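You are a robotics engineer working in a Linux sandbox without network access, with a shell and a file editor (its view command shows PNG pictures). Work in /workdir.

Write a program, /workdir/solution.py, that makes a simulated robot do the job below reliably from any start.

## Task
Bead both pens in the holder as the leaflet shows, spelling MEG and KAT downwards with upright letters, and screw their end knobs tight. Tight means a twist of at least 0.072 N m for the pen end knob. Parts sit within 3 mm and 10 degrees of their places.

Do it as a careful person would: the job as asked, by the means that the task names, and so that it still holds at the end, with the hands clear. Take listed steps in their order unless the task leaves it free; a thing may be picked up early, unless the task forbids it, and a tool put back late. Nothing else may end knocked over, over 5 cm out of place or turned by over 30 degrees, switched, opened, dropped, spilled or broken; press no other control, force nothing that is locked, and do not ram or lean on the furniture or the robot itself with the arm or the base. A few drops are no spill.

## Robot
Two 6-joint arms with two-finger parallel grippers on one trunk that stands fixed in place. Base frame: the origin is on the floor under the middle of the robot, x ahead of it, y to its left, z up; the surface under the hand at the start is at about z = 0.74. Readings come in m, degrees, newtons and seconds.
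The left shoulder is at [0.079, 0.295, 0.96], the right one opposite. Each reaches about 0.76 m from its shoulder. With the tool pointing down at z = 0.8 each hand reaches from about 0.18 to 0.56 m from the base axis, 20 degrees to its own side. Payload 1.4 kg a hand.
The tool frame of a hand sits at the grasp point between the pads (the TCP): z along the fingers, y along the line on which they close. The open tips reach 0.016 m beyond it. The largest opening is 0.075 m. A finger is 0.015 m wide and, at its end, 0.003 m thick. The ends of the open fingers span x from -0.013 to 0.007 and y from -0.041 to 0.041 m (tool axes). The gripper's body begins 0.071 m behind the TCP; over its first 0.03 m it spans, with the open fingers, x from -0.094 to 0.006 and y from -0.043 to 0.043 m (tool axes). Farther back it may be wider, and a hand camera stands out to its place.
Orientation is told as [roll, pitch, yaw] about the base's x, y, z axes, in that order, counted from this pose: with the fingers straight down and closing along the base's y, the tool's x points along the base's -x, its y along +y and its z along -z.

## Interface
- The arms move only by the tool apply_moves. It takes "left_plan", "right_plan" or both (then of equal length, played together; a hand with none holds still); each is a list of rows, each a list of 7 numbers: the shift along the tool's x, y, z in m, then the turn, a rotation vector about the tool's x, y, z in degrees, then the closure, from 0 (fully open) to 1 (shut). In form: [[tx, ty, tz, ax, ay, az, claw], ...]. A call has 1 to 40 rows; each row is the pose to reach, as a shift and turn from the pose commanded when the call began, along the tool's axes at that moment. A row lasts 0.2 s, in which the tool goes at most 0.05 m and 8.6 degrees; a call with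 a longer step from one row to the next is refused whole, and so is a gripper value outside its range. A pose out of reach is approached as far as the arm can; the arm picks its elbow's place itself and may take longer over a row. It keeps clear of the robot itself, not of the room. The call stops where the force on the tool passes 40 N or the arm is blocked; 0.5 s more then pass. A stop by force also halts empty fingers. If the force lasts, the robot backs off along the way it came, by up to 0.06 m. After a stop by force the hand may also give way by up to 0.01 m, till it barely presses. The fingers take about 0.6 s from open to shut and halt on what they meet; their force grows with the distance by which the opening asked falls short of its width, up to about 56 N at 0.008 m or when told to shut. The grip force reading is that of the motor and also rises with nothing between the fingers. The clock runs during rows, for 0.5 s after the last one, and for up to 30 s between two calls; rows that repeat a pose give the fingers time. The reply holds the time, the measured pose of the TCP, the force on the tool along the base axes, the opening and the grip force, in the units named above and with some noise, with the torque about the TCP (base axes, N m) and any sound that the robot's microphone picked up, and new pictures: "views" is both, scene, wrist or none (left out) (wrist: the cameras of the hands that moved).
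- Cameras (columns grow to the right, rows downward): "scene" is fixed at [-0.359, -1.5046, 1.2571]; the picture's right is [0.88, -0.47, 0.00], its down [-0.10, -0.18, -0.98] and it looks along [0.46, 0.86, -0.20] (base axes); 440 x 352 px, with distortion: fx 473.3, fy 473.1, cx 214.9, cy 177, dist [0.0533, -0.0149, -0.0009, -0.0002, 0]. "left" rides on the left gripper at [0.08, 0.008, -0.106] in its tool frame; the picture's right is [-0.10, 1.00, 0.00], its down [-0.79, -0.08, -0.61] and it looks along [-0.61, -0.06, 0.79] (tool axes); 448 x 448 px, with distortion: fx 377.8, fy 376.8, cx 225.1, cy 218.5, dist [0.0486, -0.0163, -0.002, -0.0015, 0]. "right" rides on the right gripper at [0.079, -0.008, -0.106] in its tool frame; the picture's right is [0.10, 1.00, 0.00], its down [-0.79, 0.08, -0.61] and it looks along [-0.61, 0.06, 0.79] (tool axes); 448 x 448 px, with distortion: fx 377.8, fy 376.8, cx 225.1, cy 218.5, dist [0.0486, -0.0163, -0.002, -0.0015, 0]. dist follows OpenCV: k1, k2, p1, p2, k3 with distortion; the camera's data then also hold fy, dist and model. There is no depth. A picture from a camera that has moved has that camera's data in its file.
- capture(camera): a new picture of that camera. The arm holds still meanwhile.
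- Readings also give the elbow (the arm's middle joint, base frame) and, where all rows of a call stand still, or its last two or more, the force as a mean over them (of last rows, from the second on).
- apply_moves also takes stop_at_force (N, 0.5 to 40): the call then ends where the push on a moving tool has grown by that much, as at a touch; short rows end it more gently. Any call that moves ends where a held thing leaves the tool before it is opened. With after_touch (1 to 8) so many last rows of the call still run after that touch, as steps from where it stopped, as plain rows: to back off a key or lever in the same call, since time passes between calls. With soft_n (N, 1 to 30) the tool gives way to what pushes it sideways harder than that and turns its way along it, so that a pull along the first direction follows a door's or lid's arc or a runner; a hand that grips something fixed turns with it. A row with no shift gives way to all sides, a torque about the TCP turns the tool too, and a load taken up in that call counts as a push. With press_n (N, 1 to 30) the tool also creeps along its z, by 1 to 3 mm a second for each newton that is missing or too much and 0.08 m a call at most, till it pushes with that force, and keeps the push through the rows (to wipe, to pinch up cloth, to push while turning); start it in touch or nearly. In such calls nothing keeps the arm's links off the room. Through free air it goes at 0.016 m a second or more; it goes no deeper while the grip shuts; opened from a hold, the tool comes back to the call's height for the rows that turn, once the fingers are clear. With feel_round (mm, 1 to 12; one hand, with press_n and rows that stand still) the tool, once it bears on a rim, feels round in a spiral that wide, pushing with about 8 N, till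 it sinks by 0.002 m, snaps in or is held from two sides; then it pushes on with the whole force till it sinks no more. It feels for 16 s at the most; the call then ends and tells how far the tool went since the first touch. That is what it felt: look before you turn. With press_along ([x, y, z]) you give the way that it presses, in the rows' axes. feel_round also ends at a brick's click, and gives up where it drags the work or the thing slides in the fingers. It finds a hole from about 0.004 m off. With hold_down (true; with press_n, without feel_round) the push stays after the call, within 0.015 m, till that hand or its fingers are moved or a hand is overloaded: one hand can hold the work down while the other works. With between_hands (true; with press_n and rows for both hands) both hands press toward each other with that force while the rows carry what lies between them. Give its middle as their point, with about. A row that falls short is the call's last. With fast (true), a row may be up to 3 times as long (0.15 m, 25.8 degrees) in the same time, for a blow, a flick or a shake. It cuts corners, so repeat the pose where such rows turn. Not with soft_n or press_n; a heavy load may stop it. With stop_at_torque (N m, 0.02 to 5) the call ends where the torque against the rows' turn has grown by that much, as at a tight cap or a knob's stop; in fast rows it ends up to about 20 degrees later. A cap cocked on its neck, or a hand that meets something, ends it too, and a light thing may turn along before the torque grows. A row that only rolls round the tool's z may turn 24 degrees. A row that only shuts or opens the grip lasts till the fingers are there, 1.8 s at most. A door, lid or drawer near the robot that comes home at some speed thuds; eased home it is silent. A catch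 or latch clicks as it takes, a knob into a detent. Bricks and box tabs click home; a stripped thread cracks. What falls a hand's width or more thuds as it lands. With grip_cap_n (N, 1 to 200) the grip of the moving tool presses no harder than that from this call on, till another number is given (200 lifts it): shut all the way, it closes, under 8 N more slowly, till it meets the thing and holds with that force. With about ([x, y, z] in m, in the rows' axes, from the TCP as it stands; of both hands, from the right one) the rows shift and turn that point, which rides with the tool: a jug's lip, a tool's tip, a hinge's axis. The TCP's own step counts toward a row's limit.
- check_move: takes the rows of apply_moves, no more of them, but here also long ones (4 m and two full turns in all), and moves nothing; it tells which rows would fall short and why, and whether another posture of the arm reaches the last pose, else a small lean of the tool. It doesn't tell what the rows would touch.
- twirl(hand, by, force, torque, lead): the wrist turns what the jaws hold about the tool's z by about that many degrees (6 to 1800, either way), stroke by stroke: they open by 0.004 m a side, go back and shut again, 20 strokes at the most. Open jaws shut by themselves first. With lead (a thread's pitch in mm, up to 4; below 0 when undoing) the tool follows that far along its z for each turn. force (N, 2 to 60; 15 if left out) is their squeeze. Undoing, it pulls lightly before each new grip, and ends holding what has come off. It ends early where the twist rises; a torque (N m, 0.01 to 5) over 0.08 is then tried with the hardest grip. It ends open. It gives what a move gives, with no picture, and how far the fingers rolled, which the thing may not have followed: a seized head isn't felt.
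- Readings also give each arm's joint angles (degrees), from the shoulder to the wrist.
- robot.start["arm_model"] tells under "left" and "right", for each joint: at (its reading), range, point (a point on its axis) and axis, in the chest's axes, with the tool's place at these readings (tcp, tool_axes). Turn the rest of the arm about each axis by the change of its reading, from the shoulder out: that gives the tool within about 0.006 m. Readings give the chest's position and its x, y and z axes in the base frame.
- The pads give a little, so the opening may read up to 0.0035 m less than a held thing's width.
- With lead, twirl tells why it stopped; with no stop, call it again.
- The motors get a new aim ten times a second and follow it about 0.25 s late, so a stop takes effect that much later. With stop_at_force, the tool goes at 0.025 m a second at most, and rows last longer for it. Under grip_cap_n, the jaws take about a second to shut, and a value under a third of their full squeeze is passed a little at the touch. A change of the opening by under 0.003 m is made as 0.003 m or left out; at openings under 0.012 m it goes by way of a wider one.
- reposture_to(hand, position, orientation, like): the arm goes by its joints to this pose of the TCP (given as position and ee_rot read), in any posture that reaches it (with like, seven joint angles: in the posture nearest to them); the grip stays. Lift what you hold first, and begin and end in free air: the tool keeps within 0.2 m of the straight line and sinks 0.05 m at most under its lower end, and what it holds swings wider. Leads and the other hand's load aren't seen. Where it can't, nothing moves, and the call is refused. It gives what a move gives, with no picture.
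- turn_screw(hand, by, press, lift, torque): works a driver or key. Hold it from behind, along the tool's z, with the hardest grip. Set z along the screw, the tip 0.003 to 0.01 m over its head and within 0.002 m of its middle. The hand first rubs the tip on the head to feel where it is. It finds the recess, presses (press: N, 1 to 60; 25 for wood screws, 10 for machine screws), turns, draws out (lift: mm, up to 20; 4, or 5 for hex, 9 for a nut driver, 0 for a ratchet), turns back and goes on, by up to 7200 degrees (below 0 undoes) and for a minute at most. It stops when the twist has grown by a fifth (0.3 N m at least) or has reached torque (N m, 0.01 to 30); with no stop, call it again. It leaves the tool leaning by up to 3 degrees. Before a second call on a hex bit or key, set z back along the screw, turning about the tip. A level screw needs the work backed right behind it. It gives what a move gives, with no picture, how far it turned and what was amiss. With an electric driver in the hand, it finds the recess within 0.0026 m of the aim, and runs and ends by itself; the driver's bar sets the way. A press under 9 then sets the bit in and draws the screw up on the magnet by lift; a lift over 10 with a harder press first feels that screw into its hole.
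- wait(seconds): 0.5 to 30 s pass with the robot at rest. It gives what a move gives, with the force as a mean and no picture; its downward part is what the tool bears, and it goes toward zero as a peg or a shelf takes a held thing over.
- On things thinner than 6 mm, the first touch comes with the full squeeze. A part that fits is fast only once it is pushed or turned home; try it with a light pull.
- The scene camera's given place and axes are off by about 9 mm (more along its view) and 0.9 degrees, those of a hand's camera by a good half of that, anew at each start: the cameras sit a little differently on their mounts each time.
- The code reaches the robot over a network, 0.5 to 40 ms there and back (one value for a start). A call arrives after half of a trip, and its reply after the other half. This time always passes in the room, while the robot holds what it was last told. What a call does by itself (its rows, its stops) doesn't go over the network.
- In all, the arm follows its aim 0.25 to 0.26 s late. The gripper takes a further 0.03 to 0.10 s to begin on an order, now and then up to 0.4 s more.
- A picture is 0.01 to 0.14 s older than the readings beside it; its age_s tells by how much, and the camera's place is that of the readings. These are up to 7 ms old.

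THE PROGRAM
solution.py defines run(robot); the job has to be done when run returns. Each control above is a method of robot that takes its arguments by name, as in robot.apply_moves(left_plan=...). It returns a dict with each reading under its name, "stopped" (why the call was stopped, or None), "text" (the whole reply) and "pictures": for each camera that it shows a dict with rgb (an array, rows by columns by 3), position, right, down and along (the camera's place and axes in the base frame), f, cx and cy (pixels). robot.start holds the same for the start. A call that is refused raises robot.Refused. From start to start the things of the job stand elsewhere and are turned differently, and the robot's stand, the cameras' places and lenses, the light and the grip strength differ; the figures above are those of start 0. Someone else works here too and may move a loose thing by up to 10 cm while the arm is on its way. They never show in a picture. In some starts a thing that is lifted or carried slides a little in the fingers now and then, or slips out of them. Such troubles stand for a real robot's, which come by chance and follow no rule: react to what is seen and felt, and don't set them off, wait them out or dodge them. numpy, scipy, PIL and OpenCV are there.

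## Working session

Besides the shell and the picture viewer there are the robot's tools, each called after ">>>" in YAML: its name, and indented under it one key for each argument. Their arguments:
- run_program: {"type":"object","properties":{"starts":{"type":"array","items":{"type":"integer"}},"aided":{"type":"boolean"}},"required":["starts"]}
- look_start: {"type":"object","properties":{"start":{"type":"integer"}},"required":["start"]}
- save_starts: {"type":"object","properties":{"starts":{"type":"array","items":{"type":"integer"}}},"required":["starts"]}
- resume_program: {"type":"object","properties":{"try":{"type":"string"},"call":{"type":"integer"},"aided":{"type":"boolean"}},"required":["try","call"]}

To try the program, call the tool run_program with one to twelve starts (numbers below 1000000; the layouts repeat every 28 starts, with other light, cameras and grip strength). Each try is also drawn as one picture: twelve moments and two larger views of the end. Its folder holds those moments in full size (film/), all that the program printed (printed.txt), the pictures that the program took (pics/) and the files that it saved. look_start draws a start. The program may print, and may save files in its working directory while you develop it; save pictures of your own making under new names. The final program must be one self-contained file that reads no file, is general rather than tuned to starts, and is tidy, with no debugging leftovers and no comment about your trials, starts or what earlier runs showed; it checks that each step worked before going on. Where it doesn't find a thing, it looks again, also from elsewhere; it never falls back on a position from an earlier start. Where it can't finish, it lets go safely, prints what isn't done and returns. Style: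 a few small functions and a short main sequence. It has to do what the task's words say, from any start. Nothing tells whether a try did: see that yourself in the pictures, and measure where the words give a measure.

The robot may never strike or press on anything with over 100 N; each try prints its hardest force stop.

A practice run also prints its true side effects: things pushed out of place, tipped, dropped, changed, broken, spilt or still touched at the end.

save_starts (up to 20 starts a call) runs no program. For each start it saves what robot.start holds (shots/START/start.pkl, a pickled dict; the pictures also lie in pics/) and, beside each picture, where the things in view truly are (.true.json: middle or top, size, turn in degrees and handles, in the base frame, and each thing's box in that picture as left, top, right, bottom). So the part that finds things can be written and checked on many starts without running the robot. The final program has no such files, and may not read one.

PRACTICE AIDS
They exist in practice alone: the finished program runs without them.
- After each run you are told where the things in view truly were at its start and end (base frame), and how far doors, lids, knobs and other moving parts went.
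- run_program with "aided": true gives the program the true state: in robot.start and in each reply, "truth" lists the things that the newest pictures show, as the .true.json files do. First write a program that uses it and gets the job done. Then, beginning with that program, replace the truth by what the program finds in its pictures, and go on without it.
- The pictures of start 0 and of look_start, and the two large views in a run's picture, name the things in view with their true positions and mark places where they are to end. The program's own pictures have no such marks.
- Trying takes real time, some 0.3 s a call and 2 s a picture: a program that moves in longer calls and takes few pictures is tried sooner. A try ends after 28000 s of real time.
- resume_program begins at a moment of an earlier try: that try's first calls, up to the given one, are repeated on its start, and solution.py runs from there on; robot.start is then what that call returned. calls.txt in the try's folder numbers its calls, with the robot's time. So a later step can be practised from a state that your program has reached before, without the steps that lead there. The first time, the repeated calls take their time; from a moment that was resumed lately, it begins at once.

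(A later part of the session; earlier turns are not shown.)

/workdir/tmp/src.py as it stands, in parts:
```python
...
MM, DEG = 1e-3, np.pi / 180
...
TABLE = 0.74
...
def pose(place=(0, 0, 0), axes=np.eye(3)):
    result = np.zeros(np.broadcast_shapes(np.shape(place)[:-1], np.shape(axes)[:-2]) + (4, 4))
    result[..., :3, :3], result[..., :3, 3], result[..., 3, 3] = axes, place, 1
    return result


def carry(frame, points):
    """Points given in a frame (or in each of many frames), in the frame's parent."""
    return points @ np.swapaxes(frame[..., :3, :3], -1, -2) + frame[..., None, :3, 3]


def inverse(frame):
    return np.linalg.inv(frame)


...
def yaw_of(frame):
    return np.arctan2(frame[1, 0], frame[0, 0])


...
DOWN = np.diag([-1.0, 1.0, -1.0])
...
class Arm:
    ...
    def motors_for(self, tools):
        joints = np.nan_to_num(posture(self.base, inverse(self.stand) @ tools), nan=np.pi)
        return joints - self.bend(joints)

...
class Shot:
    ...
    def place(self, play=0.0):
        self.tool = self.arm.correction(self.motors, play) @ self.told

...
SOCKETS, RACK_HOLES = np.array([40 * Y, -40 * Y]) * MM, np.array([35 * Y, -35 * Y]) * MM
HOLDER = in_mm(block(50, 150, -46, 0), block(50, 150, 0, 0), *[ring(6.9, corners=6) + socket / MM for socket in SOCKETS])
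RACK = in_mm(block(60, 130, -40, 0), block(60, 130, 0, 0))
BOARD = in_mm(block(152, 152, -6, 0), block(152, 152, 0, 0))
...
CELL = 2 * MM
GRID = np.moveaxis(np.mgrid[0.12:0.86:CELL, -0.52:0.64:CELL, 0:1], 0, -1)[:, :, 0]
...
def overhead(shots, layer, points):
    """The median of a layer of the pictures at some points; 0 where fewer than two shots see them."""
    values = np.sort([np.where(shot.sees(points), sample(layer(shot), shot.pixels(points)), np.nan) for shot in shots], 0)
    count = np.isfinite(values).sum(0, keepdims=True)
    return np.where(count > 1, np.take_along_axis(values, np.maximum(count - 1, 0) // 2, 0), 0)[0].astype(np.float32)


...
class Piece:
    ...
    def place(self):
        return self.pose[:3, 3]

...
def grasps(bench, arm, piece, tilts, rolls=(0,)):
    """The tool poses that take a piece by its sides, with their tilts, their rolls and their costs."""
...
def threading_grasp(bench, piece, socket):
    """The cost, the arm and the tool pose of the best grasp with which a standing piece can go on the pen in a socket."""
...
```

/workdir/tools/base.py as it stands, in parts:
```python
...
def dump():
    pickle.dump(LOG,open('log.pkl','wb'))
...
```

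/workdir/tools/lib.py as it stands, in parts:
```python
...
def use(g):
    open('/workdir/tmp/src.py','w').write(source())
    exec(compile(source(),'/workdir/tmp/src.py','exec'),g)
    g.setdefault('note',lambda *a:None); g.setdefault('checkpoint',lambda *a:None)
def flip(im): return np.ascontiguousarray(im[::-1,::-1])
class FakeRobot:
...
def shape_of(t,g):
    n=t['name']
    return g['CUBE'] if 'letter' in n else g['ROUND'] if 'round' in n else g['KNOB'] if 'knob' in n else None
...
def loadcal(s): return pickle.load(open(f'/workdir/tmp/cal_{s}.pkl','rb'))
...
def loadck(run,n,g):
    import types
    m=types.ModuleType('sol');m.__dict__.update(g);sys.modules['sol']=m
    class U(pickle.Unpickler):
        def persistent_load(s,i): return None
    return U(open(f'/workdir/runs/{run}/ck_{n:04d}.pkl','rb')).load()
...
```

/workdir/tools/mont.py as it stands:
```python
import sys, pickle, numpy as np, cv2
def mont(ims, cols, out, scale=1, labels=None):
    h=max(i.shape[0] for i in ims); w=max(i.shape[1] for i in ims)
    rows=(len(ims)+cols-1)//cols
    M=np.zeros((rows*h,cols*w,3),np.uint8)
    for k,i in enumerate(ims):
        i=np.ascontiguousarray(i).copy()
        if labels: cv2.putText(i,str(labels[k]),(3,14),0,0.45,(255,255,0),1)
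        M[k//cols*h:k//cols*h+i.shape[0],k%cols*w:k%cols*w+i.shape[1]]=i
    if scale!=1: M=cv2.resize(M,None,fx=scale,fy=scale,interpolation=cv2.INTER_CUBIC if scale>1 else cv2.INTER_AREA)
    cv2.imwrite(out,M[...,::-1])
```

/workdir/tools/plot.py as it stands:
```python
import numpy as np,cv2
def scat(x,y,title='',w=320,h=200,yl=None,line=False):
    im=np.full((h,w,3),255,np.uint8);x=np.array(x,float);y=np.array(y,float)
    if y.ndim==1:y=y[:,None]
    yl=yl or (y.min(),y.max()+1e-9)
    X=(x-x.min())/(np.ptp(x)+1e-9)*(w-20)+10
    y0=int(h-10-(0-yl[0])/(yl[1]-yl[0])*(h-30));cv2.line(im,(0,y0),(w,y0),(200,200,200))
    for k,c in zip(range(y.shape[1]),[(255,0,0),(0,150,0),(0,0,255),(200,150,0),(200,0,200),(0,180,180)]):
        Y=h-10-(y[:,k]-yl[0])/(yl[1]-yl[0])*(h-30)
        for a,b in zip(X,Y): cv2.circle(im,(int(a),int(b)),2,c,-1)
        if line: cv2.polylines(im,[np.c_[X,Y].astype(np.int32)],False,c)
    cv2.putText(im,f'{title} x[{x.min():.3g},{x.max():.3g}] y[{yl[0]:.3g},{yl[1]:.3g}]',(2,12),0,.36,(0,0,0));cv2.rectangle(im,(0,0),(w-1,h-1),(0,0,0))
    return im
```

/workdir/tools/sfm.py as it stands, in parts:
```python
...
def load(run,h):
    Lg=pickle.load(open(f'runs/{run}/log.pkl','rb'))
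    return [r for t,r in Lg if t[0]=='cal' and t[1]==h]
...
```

```bash
cd /workdir && cat > tools/t44.py <<'EOF'
from lib import *
use(globals())
H={}
for s in range(28):
    if not os.path.exists(f'/workdir/tmp/cal_{s+100}.pkl'): continue
    arms,shots,truth=loadcal(s+100)
    b=arms[0].boxes
    H[s]=[x.pose for x in b]
    print(s,[(x.pose[:3,3].round(3),round(yaw_of(x.pose)/DEG),x.half.round(3)) for x in b[:1]],len(b))
for s in (51,55):
    bench,shots=loadck(f'012_start{s}',63,globals());print(s%28,bench.holder[:3,3],bench.board[:3,3],bench.rack[:3,3]);H[s%28]=[bench.holder,bench.rack,bench.board]
pickle.dump(H,open('/workdir/tmp/holders.pkl','wb'))
EOF
cd tools && python3 t44.py
```

```text
0 [(array([0.559, 0.103, 0.764]), 0, array([0.025, 0.075, 0.023]))] 3
1 [(array([0.5  , 0.054, 0.763]), 0, array([0.025, 0.075, 0.023]))] 3
3 [(array([0.515, 0.103, 0.763]), 0, array([0.025, 0.075, 0.023]))] 3
4 [(array([0.501, 0.004, 0.763]), 0, array([0.025, 0.075, 0.023]))] 3
5 [(array([0.507, 0.049, 0.763]), 0, array([0.025, 0.075, 0.023]))] 3
6 [(array([ 0.499, -0.002,  0.764]), 0, array([0.025, 0.075, 0.023]))] 3
7 [(array([0.508, 0.147, 0.764]), 0, array([0.025, 0.075, 0.023]))] 3
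8 [(array([0.497, 0.055, 0.764]), 0, array([0.025, 0.075, 0.023]))] 3
9 [(array([0.516, 0.223, 0.743]), -45, array([0.076, 0.076, 0.003]))] 1
10 [(array([0.554, 0.098, 0.763]), 0, array([0.025, 0.075, 0.023]))] 3
11 [(array([0.552, 0.147, 0.764]), 0, array([0.025, 0.075, 0.023]))] 3
12 [(array([0.502, 0.056, 0.763]), 0, array([0.025, 0.075, 0.023]))] 3
13 [(array([0.497, 0.059, 0.764]), 1, array([0.025, 0.075, 0.023]))] 3
14 [(array([0.498, 0.101, 0.763]), 0, array([0.025, 0.075, 0.023]))] 3
15 [(array([0.497, 0.151, 0.763]), 0, array([0.025, 0.075, 0.023]))] 3
16 [(array([0.507, 0.149, 0.763]), 0, array([0.025, 0.075, 0.023]))] 3
17 [(array([0.507, 0.047, 0.763]), -1, array([0.025, 0.075, 0.023]))] 3
18 [(array([0.513, 0.101, 0.763]), 0, array([0.025, 0.075, 0.023]))] 3
19 [(array([0.502, 0.004, 0.764]), 0, array([0.025, 0.075, 0.023]))] 3
20 [(array([0.502, 0.001, 0.763]), 0, array([0.025, 0.075, 0.023]))] 3
22 [(array([0.504, 0.05 , 0.764]), 0, array([0.025, 0.075, 0.023]))] 3
24 [(array([0.5  , 0.049, 0.763]), 0, array([0.025, 0.075, 0.023]))] 3
25 [(array([0.57 , 0.145, 0.763]), 0, array([0.025, 0.075, 0.023]))] 2
26 [(array([0.507, 0.1  , 0.764]), 0, array([0.025, 0.075, 0.023]))] 3
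23 [0.5227 0.0026 0.7866] [ 0.5323 -0.2027  0.7457] [0.5162 0.1846 0.7798]
27 [ 0.5    -0.0047  0.7861] [ 0.7655 -0.5317  0.7459] [0.4774 0.1632 0.78  ]
```

```bash
cd /workdir && cat > tools/t45.py <<'EOF'
from lib import *
use(globals())
ims=[]
for s in (32,37,38,51,55):
    bench,shots=loadck(f'012_start{s}',63,globals())
    im=np.dstack([overhead(shots,lambda sh:np.float32(sh.rgb[...,c]),GRID+(TABLE+.005)*Z) for c in range(3)]).astype(np.uint8)
    im=np.ascontiguousarray(im)
    def px(p): return tuple(int(v) for v in ((p[1]+.52)/CELL,(p[0]-.12)/CELL))
    for f,sh in ((bench.holder,HOLDER),(bench.rack,RACK),(bench.board,BOARD)):
        cv2.polylines(im,[cv2.convexHull(np.int32([px(p) for p in carry(f,sh[1])]))],True,(255,0,0))
    for p in bench.pieces: cv2.circle(im,px(p.place),7,(0,255,0))
    for p in bench.clutter: cv2.circle(im,px(p),7,(255,0,255))
    ims.append(flip(im))
mont(ims,2,'/workdir/tmp/a.png')
EOF
cd tools && python3 t45.py; cat ../runs/012_start55/notes.txt ../runs/012_start37/notes.txt | cut -c1-150
```

```text
[63] finger strength 1.43
[63] finger strength 1.37
[63] calibration 2248 3704 0.143 play 0.61
[63] left [-0.4006  0.4732  1.0414  0.1751  0.6124  3.3604] [-0.      0.0206  0.0012  0.0125  0.0169 -0.0001] [  80.818     5.4696 -108.8491]
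[63] right [ 0.428  -0.0735  0.1505  0.0024 -2.3007  0.3099] [ 0.      0.0216  0.0028  0.0168  0.0157 -0.    ] [  75.9782   -2.8106 -113.8655]
[63] pen teal [0.4443 0.1737 0.7465] [0.0193 0.0381 0.9991] 1.36
[63] pen pink [0.5114 0.152  0.7461] [-0.0059  0.0079  1.    ] 1.25
[63] piece green [ 0.3504 -0.2985  0.7451] up 1.0 1.82
[63] piece blue [ 0.305  -0.1413  0.7464] up 1.0 1.76
[63] piece yellow [ 0.3824 -0.2009  0.7452] up 1.0 1.89
[63] piece red [0.4223 0.0249 0.7462] up 1.0 1.58
[63] piece purple [ 0.6227 -0.0324  0.7467] up 1.0 1.68
[63] piece orange [ 0.6381 -0.3311  0.7477] up 1.0 1.59
[63] piece teal [ 0.502  -0.1727  0.754 ] up 1.0 1.3
[63] piece pink [ 0.5804 -0.2097  0.7513] up 1.0 1.37
[63] piece white [ 0.6331 -0.1956  0.7485] up 1.0 1.53
[63] piece black [0.3833 0.0381 0.7459] up 1.0 1.05
[63] piece white [0.5629 0.0549 0.7478] up 1.0 1.62
[63] piece knob [ 0.4731 -0.1652  0.7539] up 1.0 1.02
[63] piece knob [ 0.4645 -0.2472  0.7504] up 1.0 0.79
[63] piece black [ 0.5715 -0.0841  0.7466] up 1.0 1.04
[63] piece knob [ 0.5388 -0.436   0.7486] up 1.0 0.97
[63] piece yellow [ 0.6285 -0.4289  0.7484] up 0.0 0.81
[63] piece orange [ 0.6276 -0.4738  0.747 ] up 0.0 0.57
[63] piece white [ 0.4324 -0.4319  0.7518] up 0.0 1.38
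[63] piece orange [ 0.4337 -0.473   0.7487] up 0.0 0.99
[63] checkpoint stock
[63] travel left [0.33 0.   0.77] gap 24
[68] down 0 0 [ 0.1 -0.1 26.8] [-0.3, 1.0, 0.8] None
[69] down 0 1 [ 0.7 -0.1 21. ] [-1.2, 0.5, 0.8] None
[70] down 0 2 [-0.3  0.1 19.6] [2.0, -2.5, -2.0] None
[71] down 0 3 [ 0.3 -0.3 19.6] [-3.1, 3.3, 1.0] None
[72] down 0 4 [ 0.7 -0.2 15.9] [-1.0, 1.8, 1.7] None
[73] down 0 5 [ 0.3  0.  15. ] [-1.1, 1.1, 3.8] None
[74] down 0 6 [-0.2  0.2 14.4] [5.0, -4.4, 10.0] None
[75] down 0 7 [-0.3  0.3 13.4] [-1.9, 2.1, 14.5] None
[77] travel left [ 0.36 -0.06  0.77] gap 46
[83] down 30 0 [ 0.1 -0.4 25.2] [-1.0, 2.8, 2.0] None
[84] down 30 1 [-0.1  0.2 22.8] [0.1, -0.2, 1.7] None
[85] down 30 2 [-0.2 -0.8 19.3] [-1.8, 2.2, 1.2] None
[86] down 30 3 [ 0.   0.1 17.6] [-3.4, 4.5, 2.2] None
[87] down 30 4 [ 0.4  0.2 17.1] [-1.5, 0.9, 2.0] None
[88] down 30 5 [ 0.  -0.1 15.7] [-0.9, 0.4, 4.9] None
[89] down 30 6 [-1.  -0.3 14.2] [-4.8, 7.6, 14.8] None
[90] down 30 7 [ 0.   1.3 13. ] [-4.7, 4.4, 23.7] None
[91] down 30 8 [-0.6  1.8 10.8] [-10.3, 9.6, 30.6] None
[93] travel left [0.56 0.32 0.77] gap 46
[99] down 30 0 [-0.1 -1.3 25.4] [-0.2, 0.1, 3.5] None
[100] down 30 1 [-0.2  0.6 22.8] [-0.1, -0.6, 1.6] None
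[101] down 30 2 [ 0.1 -0.2 19.6] [-2.5, -0.1, 1.9] None
[102] down 30 3 [ 0.3 -0.6 18. ] [-3.4, -0.7, 1.0] None
[103] down 30 4 [-0.1 -0.6 16.9] [-2.3, 0.4, -0.2] None
[104] down 30 5 [ 0.3  0.2 15.2] [4.3, 0.8, 3.7] None
[105] down 30 6 [-0.1 -0.9 14. ] [0.6, 0.5, 9.3] None
[106] down 30 7 [-0.6  0.4 12.4] [-5.0, -1.0, 20.2] None
[107] down 30 8 [-1.   1.  11.3] [-11.4, -1.0, 26.8] None
[109] travel left [0.2  0.3  1.06] gap 58
[63] finger strength 1.57
[63] finger strength 1.83
[63] calibration 3881 4884 0.134 play 0.6
[63] left [-0.2281  0.1174 -1.1037 -1.3548  2.3906 -0.1886] [0.     0.0221 0.0006 0.0137 0.0158 0.0002] [  80.2633    4.558  -102.3393]
[63] right [ 0.1915 -0.1669 -0.4553 -0.069   0.1398 -2.7627] [0.     0.0232 0.0006 0.0155 0.017  0.0001] [  78.7563   -6.0842 -100.3165]
[63] pen orange [0.3582 0.3851 0.7303] [-0.0078 -0.0094  0.9999] 0.11
[63] pen yellow [0.4068 0.3354 0.7264] [-0.0012  0.0068  1.    ] 0.32
[63] piece blue [0.3311 0.2041 0.745 ] up 1.0 1.55
[63] piece orange [0.455  0.1309 0.7454] up 1.0 1.79
[63] piece black [0.515  0.2566 0.7543] up 1.0 1.47
[63] piece white [0.6461 0.2726 0.7499] up 1.0 1.6
[63] piece white [0.3791 0.1851 0.746 ] up 1.0 1.59
[63] piece teal [0.4854 0.221  0.7545] up 1.0 1.44
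[63] piece purple [0.5593 0.4033 0.7465] up 1.0 1.48
[63] piece green [0.5052 0.0768 0.7458] up 1.0 1.69
[63] piece yellow [0.612  0.1787 0.7478] up 1.0 1.71
[63] piece pink [0.5659 0.2481 0.7557] up 1.0 1.44
[63] piece red [0.6052 0.2935 0.7481] up 1.0 1.6
[63] piece black [0.4206 0.2131 0.7522] up 0.0 0.85
[63] piece knob [0.645  0.5016 0.7488] up 0.0 0.68
[63] piece knob [0.4892 0.1439 0.7558] up 1.0 0.89
[63] checkpoint stock
[63] travel left [0.33 0.   0.77] gap 54
[69] down 0 0 [-0.5 -0.2 25.9] [-1.2, 2.1, 1.0] None
[70] down 0 1 [ 0.7 -0.2 21.8] [0.7, -0.8, 0.1] None
[71] down 0 2 [ 0.  -0.1 20.4] [0.3, -0.4, -0.2] None
[72] down 0 3 [ 0.6  0.6 17.7] [-0.9, 0.7, 0.6] None
[73] down 0 4 [-0.2  0.1 16.7] [-0.6, 1.6, 1.6] None
[74] down 0 5 [-0.3  0.5 13.6] [-3.8, 4.2, 0.7] None
[75] down 0 6 [ 0.9 -1.2 12.5] [-2.4, 3.1, 0.9] None
[76] down 0 7 [ 0.  -1.  11.8] [1.4, -2.3, 4.0] None
[77] down 0 8 [ 0.1 -0.5 11. ] [5.1, -4.3, 11.0] None
[79] travel left [ 0.36 -0.06  0.77] gap 54
[84] down 30 0 [ 0.1  0.3 24. ] [0.5, 1.0, -0.3] None
[85] down 30 1 [-0.   0.3 21.7] [-2.2, 1.5, 1.1] None
[86] down 30 2 [ 0.1 -0.4 20.1] [1.7, -1.0, 0.5] None
[87] down 30 3 [-0.4  0.2 18.2] [-0.2, -0.3, 1.8] None
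[88] down 30 4 [ 0.8  0.1 16.4] [-2.0, 2.7, 0.9] None
[89] down 30 5 [ 0.1 -0.1 14.8] [-0.2, 1.4, 1.6] None
[90] down 30 6 [-0.1 -0.1 12.3] [-0.2, 0.0, 3.1] None
[91] down 30 7 [-0.3 -0.  11.6] [-2.8, 4.5, 7.4] None
[92] down 30 8 [ 0.5  0.9 10.6] [-4.4, 4.0, 15.3] None
[94] skip (0.56, 0.32)
[94] travel left [0.2  0.3  1.06] gap 61
```

View /workdir/tmp/a.png

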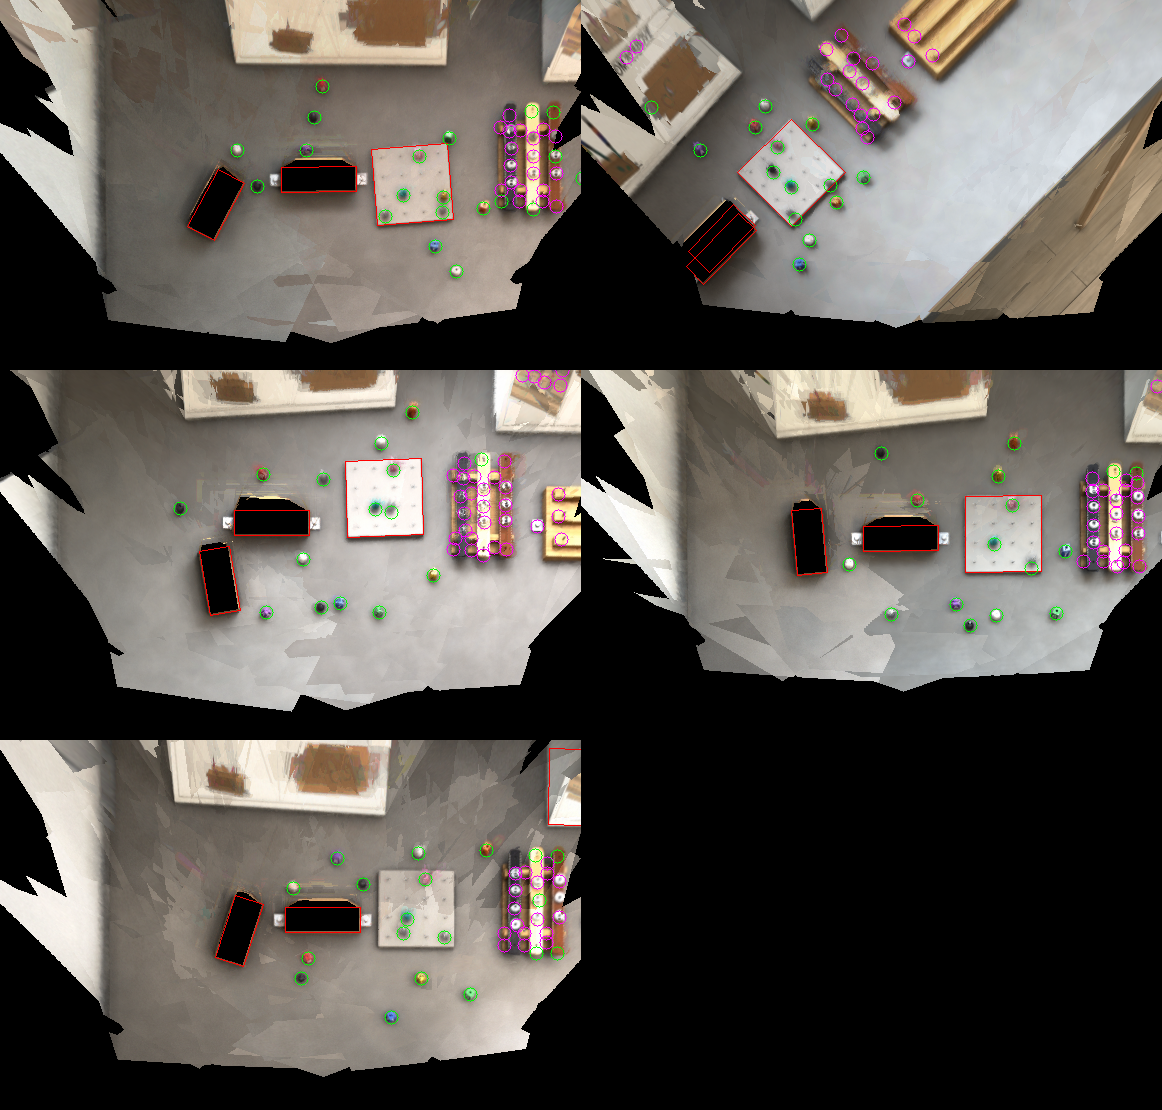

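```bash
cd /workdir && cat >> tools/lib.py <<'EOF'
def ideal_bench(L,g,pens_in=True):
    """a bench built from the true places of a layout, with ideal arms"""
    T=pickle.load(open('/workdir/tmp/truths.pkl','rb'))[L];H=pickle.load(open('/workdir/tmp/holders.pkl','rb'))
    pose,turn,Z,Y,DEG=(g[k] for k in 'pose turn Z Y DEG'.split())
    b=g['Bench'](FakeRobot(pickle.load(open(f'/workdir/shots/{L}/start.pkl','rb'))))
    get=lambda n:[t for t in T if n in t['name']]
    if L==9: b.holder=pose((.357,.385,.786),turn(Z,45*DEG))
    else:
        hx,hy=H[L][0][:2,3] if L in H else (.505,.05)
        b.holder=pose((hx+.003,round(hy/.05)*.05,.786))
    r=get('pen rack');r=r[0] if r else dict(centre=[.52,.19,.76],yaw=-90)
    b.rack=pose((*r['centre'][:2],.78),turn(Z,(r['yaw']+90)*DEG))
    r=get('peg board');r=r[0] if r else dict(centre=g['carry'](b.holder,np.array([[.015,-.2,0]]))[0],yaw=-90)
    b.board=pose((*r['centre'][:2],.748),turn(Z,(r['yaw']+90)*DEG))
    for t in T:
        if shape_of(t,g) is None: continue
        n='knob' if 'knob' in t['name'] else t['name'].split()[0]
        b.pieces.append(g['Piece'](n,pose(t['centre'],turn(Z,t['yaw']*DEG)@turn(Y,(90 if t['tilt']>20 else 0)*DEG)),1.5))
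    for k,n in enumerate(('pink','teal')):
        b.pens[n]=g['Pen'](n,pose(g['carry'](b.holder,g['SOCKETS'])[k]-.04*Z,b.holder[:3,:3]) if pens_in else pose(g['carry'](b.rack,g['RACK_HOLES'])[k]-.034*Z,b.rack[:3,:3]))
    for a in b.arms:
        m=a.motors_for(pose((0.2,0.3*a.side,1.06),g['aim'](0,15*DEG)))
        ja=np.insert(m/DEG*[-a.side,1,1,1,a.side,a.side]+[0,0,90,90,90,0],2,0)
        a.reading=dict(a.reading);a.reading[f'{a.name}_joint angles']=ja
    return b
_shape_of=shape_of
EOF
sed -i 's/if shape_of(t,g) is None: continue/if _shape_of(t,g) is None: continue/' tools/lib.py
cat > tools/t46.py <<'EOF'
from lib import *
use(globals())
for L in range(28):
    out=[]
    for pens_in in (True,):
        b=ideal_bench(L,globals(),pens_in)
        for p in b.pieces:
            if p.name in('pink','teal'): continue
            socks=[0] if p.name in('white','green','yellow','red') else [1] if p.name!='knob' else [0,1]
            c=max(threading_grasp(b,p,carry(b.holder,SOCKETS)[k])[0] for k in socks) if p.stands else np.inf
            if c>4:
                res=[]
                for pi in (True,False):
                    b2=ideal_bench(L,globals(),pi);q=min(b2.pieces,key=lambda q:np.linalg.norm(q.place-p.place))
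                    best=(np.inf,)
                    for a in b2.arms:
                        for rolls in ((0,),np.arange(-40,41,10)*DEG):
                            tools,tilts,rl,costs=grasps(b2,a,q,np.arange(-40,71,5)*DEG,rolls);costs=costs+3*np.abs(rl)
                            i=np.argmin(costs)
                            if costs[i]<best[0]: best=(round(costs[i],1),a.name[0],round(tilts[i]/DEG),round(rl[i]/DEG),round(yaw_of(tools[i]@pose(axes=DOWN))/DEG))
                    res.append(best)
                out.append(f'   {p.name} {p.place[:2]} rel {(inverse(b.holder)@p.pose)[:2,3].round(2)} stands {p.stands} thread {c:.1f} any(in) {res[0]} any(rack) {res[1]}')
    print(L);print('\n'.join(out))
EOF
cd tools && time python3 t46.py | grep -v '^$'
```

```text
0
   white [0.706 0.102] rel [0.14 0.  ] stands True thread 14.3 any(in) (np.float64(2.7), 'l', 50, -20, -80) any(rack) (np.float64(1.2), 'l', 45, -20, -67)
   knob [ 0.503 -0.162] rel [-0.06 -0.26] stands True thread inf any(in) (np.float64(12.5), 'r', 0, 0, 20) any(rack) (np.float64(12.5), 'r', 0, 0, 20)
   blue [ 0.7   -0.094] rel [ 0.14 -0.19] stands True thread inf any(in) (np.float64(1.1), 'r', 45, 10, 54) any(rack) (np.float64(1.1), 'r', 45, 10, 54)
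   knob [ 0.503 -0.048] rel [-0.06 -0.15] stands True thread inf any(in) (np.float64(13.3), 'r', 5, 0, 0) any(rack) (np.float64(13.3), 'r', 5, 0, 0)
   green [ 0.696 -0.199] rel [ 0.13 -0.3 ] stands True thread inf any(in) (np.float64(0.0), 'r', 40, 0, 10) any(rack) (np.float64(0.0), 'r', 40, 0, 10)
1
   white [ 0.559 -0.065] rel [ 0.06 -0.12] stands True thread inf any(in) (np.float64(4.3), 'r', 50, 20, 50) any(rack) (np.float64(3.5), 'r', 50, 20, 40)
   green [ 0.645 -0.15 ] rel [ 0.14 -0.2 ] stands True thread inf any(in) (np.float64(0.0), 'r', 30, 0, 10) any(rack) (np.float64(0.0), 'r', 30, 0, 10)
   yellow [ 0.505 -0.159] rel [ 0.   -0.21] stands True thread inf any(in) (inf,) any(rack) (inf,)
   red [0.565 0.095] rel [0.06 0.04] stands True thread 11.2 any(in) (np.float64(0.7), 'l', 15, 0, -30) any(rack) (np.float64(0.1), 'l', 15, 0, -10)
   knob [ 0.462 -0.075] rel [-0.04 -0.12] stands True thread 15.2 any(in) (np.float64(7.2), 'r', 45, 10, 14) any(rack) (np.float64(7.2), 'r', 45, 10, 14)
   knob [ 0.466 -0.255] rel [-0.04 -0.3 ] stands False thread inf any(in) (np.float64(0.1), 'r', 30, 0, 10) any(rack) (np.float64(0.1), 'r', 30, 0, 10)
2
   yellow [ 0.619 -0.145] rel [ 0.11 -0.2 ] stands True thread 6.3 any(in) (np.float64(0.4), 'r', 25, 0, 0) any(rack) (np.float64(0.4), 'r', 25, 0, 0)
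   red [0.626 0.023] rel [ 0.12 -0.03] stands True thread 6.5 any(in) (np.float64(0.4), 'r', 40, 0, 40) any(rack) (np.float64(0.4), 'r', 40, 0, 40)
   knob [ 0.453 -0.098] rel [-0.05 -0.15] stands True thread inf any(in) (np.float64(4.2), 'l', 35, -20, -94) any(rack) (np.float64(4.2), 'l', 35, -20, -94)
   knob [ 0.453 -0.212] rel [-0.05 -0.26] stands True thread inf any(in) (np.float64(4.2), 'l', 40, -20, -95) any(rack) (np.float64(4.2), 'l', 40, -20, -95)
3
   yellow [ 0.465 -0.213] rel [-0.05 -0.31] stands True thread 14.5 any(in) (np.float64(0.3), 'r', 45, 0, 20) any(rack) (np.float64(0.3), 'r', 45, 0, 20)
   white [ 0.68  -0.181] rel [ 0.16 -0.28] stands True thread inf any(in) (np.float64(0.0), 'r', 35, 0, 10) any(rack) (np.float64(0.0), 'r', 35, 0, 10)
   black [0.574 0.043] rel [ 0.06 -0.06] stands True thread inf any(in) (np.float64(3.3), 'l', 25, 40, -17) any(rack) (np.float64(1.1), 'l', 20, 10, 1)
   purple [ 0.547 -0.067] rel [ 0.03 -0.17] stands True thread inf any(in) (inf,) any(rack) (inf,)
   orange [ 0.746 -0.157] rel [ 0.23 -0.26] stands True thread inf any(in) (np.float64(1.7), 'r', 50, 30, 62) any(rack) (np.float64(1.7), 'r', 50, 30, 62)
   knob [ 0.502 -0.222] rel [-0.02 -0.32] stands True thread 10.6 any(in) (np.float64(0.0), 'r', 10, 0, 10) any(rack) (np.float64(0.0), 'r', 10, 0, 10)
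4
   green [ 0.584 -0.262] rel [ 0.08 -0.26] stands False thread inf any(in) (np.float64(0.4), 'r', 10, 0, -20) any(rack) (np.float64(0.4), 'r', 10, 0, -20)
   yellow [ 0.465 -0.25 ] rel [-0.04 -0.25] stands True thread inf any(in) (inf,) any(rack) (inf,)
   red [ 0.689 -0.008] rel [ 0.18 -0.01] stands True thread inf any(in) (np.float64(1.8), 'r', 50, 30, 82) any(rack) (np.float64(1.7), 'l', 50, -30, -72)
   purple [0.563 0.026] rel [0.06 0.03] stands True thread inf any(in) (np.float64(2.7), 'l', 25, 40, -17) any(rack) (np.float64(0.9), 'l', 20, 10, 1)
   knob [ 0.429 -0.134] rel [-0.08 -0.13] stands True thread 15.2 any(in) (np.float64(12.5), 'r', 0, 0, 20) any(rack) (np.float64(12.5), 'r', 0, 0, 20)
   knob [ 0.437 -0.248] rel [-0.07 -0.25] stands True thread inf any(in) (np.float64(12.5), 'r', 0, 0, 10) any(rack) (np.float64(12.5), 'r', 0, 0, 10)
5
   green [ 0.603 -0.206] rel [ 0.09 -0.26] stands True thread 13.2 any(in) (np.float64(0.9), 'r', 35, 0, -30) any(rack) (np.float64(0.9), 'r', 35, 0, -30)
   yellow [ 0.62  -0.139] rel [ 0.11 -0.19] stands True thread 6.3 any(in) (np.float64(0.0), 'r', 25, 0, 14) any(rack) (np.float64(0.0), 'r', 25, 0, 14)
   knob [ 0.421 -0.103] rel [-0.09 -0.15] stands True thread inf any(in) (np.float64(12.5), 'r', 0, 0, 30) any(rack) (np.float64(12.5), 'r', 0, 0, 30)
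   knob [ 0.43  -0.217] rel [-0.08 -0.27] stands True thread inf any(in) (np.float64(12.5), 'r', 0, 0, 10) any(rack) (np.float64(12.5), 'r', 0, 0, 10)
6
   purple [0.566 0.057] rel [0.06 0.06] stands True thread 9.4 any(in) (np.float64(1.1), 'l', 20, 10, -9) any(rack) (np.float64(0.2), 'l', 20, 0, -10)
   orange [ 0.415 -0.247] rel [-0.09 -0.25] stands True thread 4.7 any(in) (np.float64(0.4), 'r', 45, 0, 0) any(rack) (np.float64(0.4), 'r', 45, 0, 0)
   knob [ 0.453 -0.148] rel [-0.05 -0.15] stands True thread 15.2 any(in) (np.float64(12.5), 'r', 0, 0, 20) any(rack) (np.float64(12.5), 'r', 0, 0, 20)
   knob [ 0.453 -0.262] rel [-0.05 -0.26] stands True thread inf any(in) (np.float64(12.5), 'r', 0, 0, 10) any(rack) (np.float64(12.5), 'r', 0, 0, 10)
7
   yellow [ 0.655 -0.151] rel [ 0.14 -0.3 ] stands True thread inf any(in) (np.float64(0.0), 'r', 30, 0, 10) any(rack) (np.float64(0.0), 'r', 30, 0, 10)
   white [ 0.594 -0.182] rel [ 0.08 -0.33] stands True thread inf any(in) (np.float64(0.0), 'r', 20, 0, 10) any(rack) (np.float64(0.0), 'r', 20, 0, 10)
   orange [ 0.52  -0.053] rel [ 0.01 -0.2 ] stands True thread inf any(in) (inf,) any(rack) (inf,)
   knob [0.463 0.024] rel [-0.05 -0.13] stands True thread 15.2 any(in) (np.float64(12.7), 'l', 0, 0, -10) any(rack) (np.float64(12.7), 'l', 0, 0, -10)
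   knob [ 0.465 -0.09 ] rel [-0.05 -0.24] stands True thread 15.2 any(in) (np.float64(12.5), 'r', 0, 0, 30) any(rack) (np.float64(12.5), 'r', 0, 0, 30)
8
   knob [ 0.478 -0.073] rel [-0.02 -0.12] stands True thread 15.2 any(in) (np.float64(2.6), 'l', 50, 20, 10) any(rack) (np.float64(2.6), 'l', 50, 20, 10)
   knob [ 0.468 -0.203] rel [-0.03 -0.25] stands True thread inf any(in) (np.float64(12.5), 'r', 0, 0, 10) any(rack) (np.float64(12.5), 'r', 0, 0, 10)
9
   black [0.508 0.251] rel [ 0.01 -0.2 ] stands True thread inf any(in) (inf,) any(rack) (inf,)
   black [0.446 0.346] rel [ 0.04 -0.09] stands True thread inf any(in) (np.float64(0.9), 'l', -20, 10, 21) any(rack) (np.float64(0.4), 'l', 0, 0, 20)
   knob [0.425 0.216] rel [-0.07 -0.17] stands True thread 15.2 any(in) (np.float64(12.5), 'l', 0, 0, -10) any(rack) (np.float64(12.5), 'l', 0, 0, -10)
   knob [0.482 0.139] rel [-0.09 -0.26] stands True thread 15.2 any(in) (np.float64(3.2), 'l', 45, -20, -47) any(rack) (np.float64(3.2), 'l', 45, -20, -47)
10
   yellow [ 0.452 -0.224] rel [-0.11 -0.32] stands True thread 14.6 any(in) (np.float64(0.0), 'r', 5, 0, 10) any(rack) (np.float64(0.0), 'r', 5, 0, 10)
   red [0.651 0.117] rel [0.09 0.02] stands True thread inf any(in) (np.float64(0.8), 'l', 40, 0, -60) any(rack) (np.float64(0.3), 'l', 35, 0, -50)
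   white [ 0.715 -0.117] rel [ 0.16 -0.22] stands True thread inf any(in) (np.float64(1.6), 'r', 45, 20, 47) any(rack) (np.float64(1.6), 'r', 45, 20, 47)
   orange [ 0.778 -0.179] rel [ 0.22 -0.28] stands True thread inf any(in) (inf,) any(rack) (inf,)
   knob [ 0.581 -0.137] rel [ 0.02 -0.24] stands True thread inf any(in) (np.float64(14.1), 'r', 15, 0, 10) any(rack) (np.float64(14.1), 'r', 15, 0, 10)
11
   white [ 0.758 -0.045] rel [ 0.2 -0.2] stands True thread inf any(in) (inf,) any(rack) (inf,)
   black [0.676 0.027] rel [ 0.12 -0.12] stands True thread 13.8 any(in) (np.float64(1.5), 'l', 45, 10, 4) any(rack) (np.float64(1.1), 'l', 45, 10, 4)
   orange [ 0.614 -0.161] rel [ 0.06 -0.31] stands True thread inf any(in) (np.float64(0.5), 'r', 45, 0, 30) any(rack) (np.float64(0.5), 'r', 45, 0, 30)
   black [ 0.63  -0.004] rel [ 0.08 -0.15] stands True thread inf any(in) (np.float64(9.3), 'r', 45, -10, 46) any(rack) (np.float64(9.3), 'r', 45, -10, 46)
   knob [ 0.503 -0.112] rel [-0.05 -0.26] stands True thread inf any(in) (np.float64(12.5), 'r', 0, 0, 20) any(rack) (np.float64(12.5), 'r', 0, 0, 20)
12
   purple [0.62  0.081] rel [0.11 0.03] stands True thread 14.2 any(in) (np.float64(1.6), 'l', 25, -20, -62) any(rack) (np.float64(1.8), 'l', 25, -30, -52)
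   knob [ 0.495 -0.158] rel [-0.01 -0.21] stands True thread inf any(in) (np.float64(12.5), 'r', 0, 0, 20) any(rack) (np.float64(12.5), 'r', 0, 0, 20)
13
   orange [ 0.487 -0.218] rel [-0.01 -0.27] stands True thread inf any(in) (np.float64(4.4), 'r', 40, -20, -5) any(rack) (np.float64(4.4), 'r', 40, -20, -5)
   knob [ 0.459 -0.206] rel [-0.04 -0.26] stands True thread inf any(in) (np.float64(12.6), 'r', 0, 0, 0) any(rack) (np.float64(12.6), 'r', 0, 0, 0)
14
   green [ 0.568 -0.156] rel [ 0.07 -0.26] stands True thread inf any(in) (np.float64(3.1), 'r', 50, -20, 0) any(rack) (np.float64(3.1), 'r', 50, -20, 0)
   yellow [ 0.599 -0.113] rel [ 0.1  -0.21] stands True thread inf any(in) (np.float64(0.0), 'r', 20, 0, 20) any(rack) (np.float64(0.0), 'r', 20, 0, 20)
   red [0.642 0.052] rel [ 0.14 -0.05] stands True thread inf any(in) (np.float64(0.4), 'l', 40, 0, -60) any(rack) (np.float64(0.4), 'l', 40, 0, -60)
   knob [ 0.427 -0.043] rel [-0.07 -0.14] stands True thread 15.2 any(in) (np.float64(12.5), 'r', 0, 0, 30) any(rack) (np.float64(12.5), 'r', 0, 0, 30)
   knob [ 0.44  -0.156] rel [-0.06 -0.26] stands True thread 15.2 any(in) (np.float64(12.5), 'r', 0, 0, 20) any(rack) (np.float64(12.5), 'r', 0, 0, 20)
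15
   blue [ 0.648 -0.096] rel [ 0.15 -0.25] stands True thread 14.8 any(in) (np.float64(0.0), 'r', 35, 0, 20) any(rack) (np.float64(0.0), 'r', 35, 0, 20)
   orange [ 0.529 -0.112] rel [ 0.03 -0.26] stands True thread inf any(in) (inf,) any(rack) (inf,)
16
   green [ 0.617 -0.024] rel [ 0.11 -0.17] stands True thread inf any(in) (np.float64(0.3), 'l', 40, 0, -20) any(rack) (np.float64(0.3), 'l', 40, 0, -20)
   yellow [ 0.632 -0.058] rel [ 0.12 -0.21] stands True thread 4.9 any(in) (np.float64(0.7), 'r', 45, 0, 54) any(rack) (np.float64(0.7), 'r', 45, 0, 54)
   white [ 0.62  -0.125] rel [ 0.11 -0.28] stands True thread inf any(in) (np.float64(0.0), 'r', 25, 0, 10) any(rack) (np.float64(0.0), 'r', 25, 0, 10)
   black [0.569 0.146] rel [ 0.06 -0.  ] stands True thread 7.0 any(in) (np.float64(0.3), 'l', 15, 0, 0) any(rack) (np.float64(0.2), 'l', 15, 0, 0)
   blue [ 0.565 -0.115] rel [ 0.05 -0.26] stands True thread inf any(in) (inf,) any(rack) (inf,)
   knob [ 0.438 -0.1  ] rel [-0.07 -0.25] stands True thread 15.2 any(in) (np.float64(3.0), 'l', 50, -20, -100) any(rack) (np.float64(3.0), 'l', 50, -20, -100)
17
   knob [ 0.431 -0.091] rel [-0.08 -0.14] stands True thread inf any(in) (np.float64(12.5), 'r', 0, 0, 30) any(rack) (np.float64(12.5), 'r', 0, 0, 30)
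   knob [ 0.438 -0.128] rel [-0.07 -0.18] stands True thread inf any(in) (np.float64(12.5), 'r', 0, 0, 20) any(rack) (np.float64(12.5), 'r', 0, 0, 20)
18
   white [0.582 0.092] rel [ 0.07 -0.01] stands True thread 4.5 any(in) (np.float64(0.4), 'l', 20, 0, -10) any(rack) (np.float64(0.1), 'l', 20, 0, -10)
   green [ 0.575 -0.208] rel [ 0.06 -0.31] stands True thread inf any(in) (np.float64(1.0), 'r', 45, 0, 50) any(rack) (np.float64(1.0), 'r', 45, 0, 50)
   blue [ 0.443 -0.105] rel [-0.07 -0.2 ] stands True thread inf any(in) (np.float64(9.1), 'r', 50, 10, 95) any(rack) (np.float64(9.1), 'r', 50, 10, 95)
   knob [0.565 0.034] rel [ 0.05 -0.07] stands True thread inf any(in) (np.float64(4.5), 'r', 30, -40, -4) any(rack) (np.float64(2.9), 'r', 25, -40, -13)
   knob [ 0.44  -0.161] rel [-0.08 -0.26] stands True thread inf any(in) (np.float64(4.1), 'l', 35, -20, -94) any(rack) (np.float64(4.1), 'l', 35, -20, -94)
19
   yellow [ 0.522 -0.297] rel [ 0.02 -0.3 ] stands False thread inf any(in) (np.float64(2.9), 'r', 0, 0, -90) any(rack) (np.float64(2.9), 'r', 0, 0, -90)
   black [ 0.555 -0.081] rel [ 0.05 -0.08] stands True thread inf any(in) (np.float64(1.0), 'r', 15, -10, -10) any(rack) (np.float64(0.6), 'r', 15, 0, -10)
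   knob [ 0.453 -0.148] rel [-0.05 -0.15] stands True thread 15.2 any(in) (np.float64(12.5), 'r', 0, 0, 20) any(rack) (np.float64(12.5), 'r', 0, 0, 20)
   knob [ 0.453 -0.262] rel [-0.05 -0.26] stands True thread inf any(in) (np.float64(12.5), 'r', 0, 0, 10) any(rack) (np.float64(12.5), 'r', 0, 0, 10)
20
   green [ 0.555 -0.273] rel [ 0.05 -0.27] stands True thread inf any(in) (np.float64(7.0), 'r', 30, -20, -3) any(rack) (np.float64(7.0), 'r', 30, -20, -3)
   yellow [ 0.519 -0.301] rel [ 0.01 -0.3 ] stands True thread 8.2 any(in) (np.float64(2.1), 'r', -5, 0, -70) any(rack) (np.float64(2.1), 'r', -5, 0, -70)
   knob [ 0.453 -0.148] rel [-0.05 -0.15] stands True thread 15.2 any(in) (np.float64(12.5), 'r', 0, 0, 20) any(rack) (np.float64(12.5), 'r', 0, 0, 20)
   knob [ 0.453 -0.262] rel [-0.05 -0.26] stands True thread inf any(in) (np.float64(12.5), 'r', 0, 0, 10) any(rack) (np.float64(12.5), 'r', 0, 0, 10)
21
   purple [0.57  0.011] rel [ 0.06 -0.04] stands True thread inf any(in) (np.float64(2.4), 'r', 25, -40, -3) any(rack) (np.float64(0.6), 'l', 25, 0, 0)
   knob [ 0.453 -0.212] rel [-0.05 -0.26] stands True thread inf any(in) (np.float64(4.2), 'l', 40, -20, -95) any(rack) (np.float64(4.2), 'l', 40, -20, -95)
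22
   white [ 0.606 -0.022] rel [ 0.1  -0.07] stands True thread 6.6 any(in) (np.float64(0.0), 'r', 30, 0, 30) any(rack) (np.float64(0.0), 'r', 30, 0, 30)
   green [ 0.644 -0.198] rel [ 0.14 -0.25] stands True thread inf any(in) (np.float64(0.0), 'r', 25, 0, 6) any(rack) (np.float64(0.0), 'r', 25, 0, 6)
   yellow [ 0.465 -0.171] rel [-0.04 -0.22] stands True thread inf any(in) (inf,) any(rack) (inf,)
   blue [ 0.492 -0.212] rel [-0.01 -0.26] stands True thread inf any(in) (inf,) any(rack) (inf,)
   orange [ 0.559 -0.23 ] rel [ 0.05 -0.28] stands True thread inf any(in) (np.float64(2.5), 'r', 45, -30, -19) any(rack) (np.float64(2.5), 'r', 45, -30, -19)
   knob [ 0.477 -0.081] rel [-0.03 -0.13] stands True thread 15.2 any(in) (np.float64(2.5), 'l', 50, 20, 0) any(rack) (np.float64(2.5), 'l', 50, 20, 0)
   knob [ 0.453 -0.212] rel [-0.05 -0.26] stands True thread inf any(in) (np.float64(12.5), 'r', 0, 0, 10) any(rack) (np.float64(12.5), 'r', 0, 0, 10)
23
   red [ 0.579 -0.034] rel [ 0.05 -0.03] stands True thread inf any(in) (np.float64(5.3), 'r', 25, -40, 7) any(rack) (np.float64(3.1), 'r', 25, -40, 7)
   black [0.674 0.038] rel [0.15 0.04] stands True thread 14.3 any(in) (np.float64(0.8), 'l', 45, -10, -64) any(rack) (np.float64(0.8), 'l', 45, -10, -64)
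   knob [ 0.453 -0.262] rel [-0.07 -0.26] stands True thread inf any(in) (np.float64(12.5), 'r', 0, 0, 10) any(rack) (np.float64(12.5), 'r', 0, 0, 10)
24
   orange [ 0.743 -0.158] rel [ 0.24 -0.21] stands True thread inf any(in) (np.float64(1.9), 'r', 50, 30, 72) any(rack) (np.float64(1.9), 'r', 50, 30, 72)
   black [0.48  0.169] rel [-0.02  0.12] stands True thread 5.0 any(in) (np.float64(2.0), 'r', 35, 20, 64) any(rack) (np.float64(2.0), 'r', 35, 20, 64)
   knob [ 0.453 -0.212] rel [-0.05 -0.26] stands True thread inf any(in) (np.float64(12.5), 'r', 0, 0, 10) any(rack) (np.float64(12.5), 'r', 0, 0, 10)
25
   white [0.621 0.064] rel [ 0.05 -0.09] stands True thread inf any(in) (np.float64(3.5), 'l', 30, -40, -54) any(rack) (np.float64(1.1), 'l', 30, 0, -30)
   green [ 0.713 -0.106] rel [ 0.14 -0.26] stands True thread inf any(in) (np.float64(1.1), 'r', 45, 20, 47) any(rack) (np.float64(1.1), 'r', 45, 20, 47)
   white [ 0.485 -0.069] rel [-0.09 -0.22] stands True thread 15.2 any(in) (np.float64(12.5), 'r', 0, 0, 30) any(rack) (np.float64(12.5), 'r', 0, 0, 30)
   orange [ 0.653 -0.025] rel [ 0.08 -0.18] stands True thread 11.0 any(in) (np.float64(0.4), 'r', 40, 0, 20) any(rack) (np.float64(0.4), 'r', 40, 0, 20)
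   knob [0.49  0.013] rel [-0.08 -0.14] stands True thread inf any(in) (np.float64(13.4), 'l', 10, 0, -30) any(rack) (np.float64(13.4), 'l', 10, 0, -30)
   knob [ 0.484 -0.101] rel [-0.09 -0.25] stands True thread inf any(in) (np.float64(13.0), 'r', 0, 0, 60) any(rack) (np.float64(13.0), 'r', 0, 0, 60)
26
   green [ 0.574 -0.228] rel [ 0.06 -0.33] stands True thread inf any(in) (np.float64(0.0), 'r', 35, 0, 10) any(rack) (np.float64(0.0), 'r', 35, 0, 10)
   yellow [ 0.625 -0.211] rel [ 0.11 -0.31] stands True thread inf any(in) (np.float64(0.0), 'r', 20, 0, 10) any(rack) (np.float64(0.0), 'r', 20, 0, 10)
   red [0.588 0.105] rel [0.08 0.  ] stands True thread 5.6 any(in) (np.float64(0.4), 'l', 20, 0, 0) any(rack) (np.float64(0.2), 'l', 30, 0, -20)
   purple [0.566 0.169] rel [0.06 0.07] stands True thread inf any(in) (np.float64(0.2), 'l', 10, 0, -10) any(rack) (np.float64(0.3), 'l', 10, 0, 10)
   orange [ 0.504 -0.187] rel [-0.01 -0.29] stands False thread inf any(in) (np.float64(3.7), 'l', 50, -40, -83) any(rack) (np.float64(3.7), 'l', 50, -40, -83)
   knob [ 0.473 -0.043] rel [-0.04 -0.14] stands True thread 15.2 any(in) (np.float64(12.6), 'r', 0, 0, 20) any(rack) (np.float64(12.6), 'r', 0, 0, 20)
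   knob [ 0.48  -0.157] rel [-0.03 -0.26] stands True thread inf any(in) (np.float64(12.5), 'r', 0, 0, 20) any(rack) (np.float64(12.5), 'r', 0, 0, 20)
27
   purple [ 0.627 -0.027] rel [ 0.12 -0.03] stands True thread inf any(in) (np.float64(0.1), 'r', 35, 0, 40) any(rack) (np.float64(0.1), 'r', 35, 0, 40)
   knob [ 0.478 -0.161] rel [-0.02 -0.16] stands True thread inf any(in) (np.float64(12.5), 'r', 0, 0, 20) any(rack) (np.float64(12.5), 'r', 0, 0, 20)
   knob [ 0.468 -0.244] rel [-0.03 -0.24] stands True thread inf any(in) (np.float64(12.5), 'r', 0, 0, 10) any(rack) (np.float64(12.5), 'r', 0, 0, 10)
real	5m51.150s
user	5m40.532s
sys	0m4.609s
```

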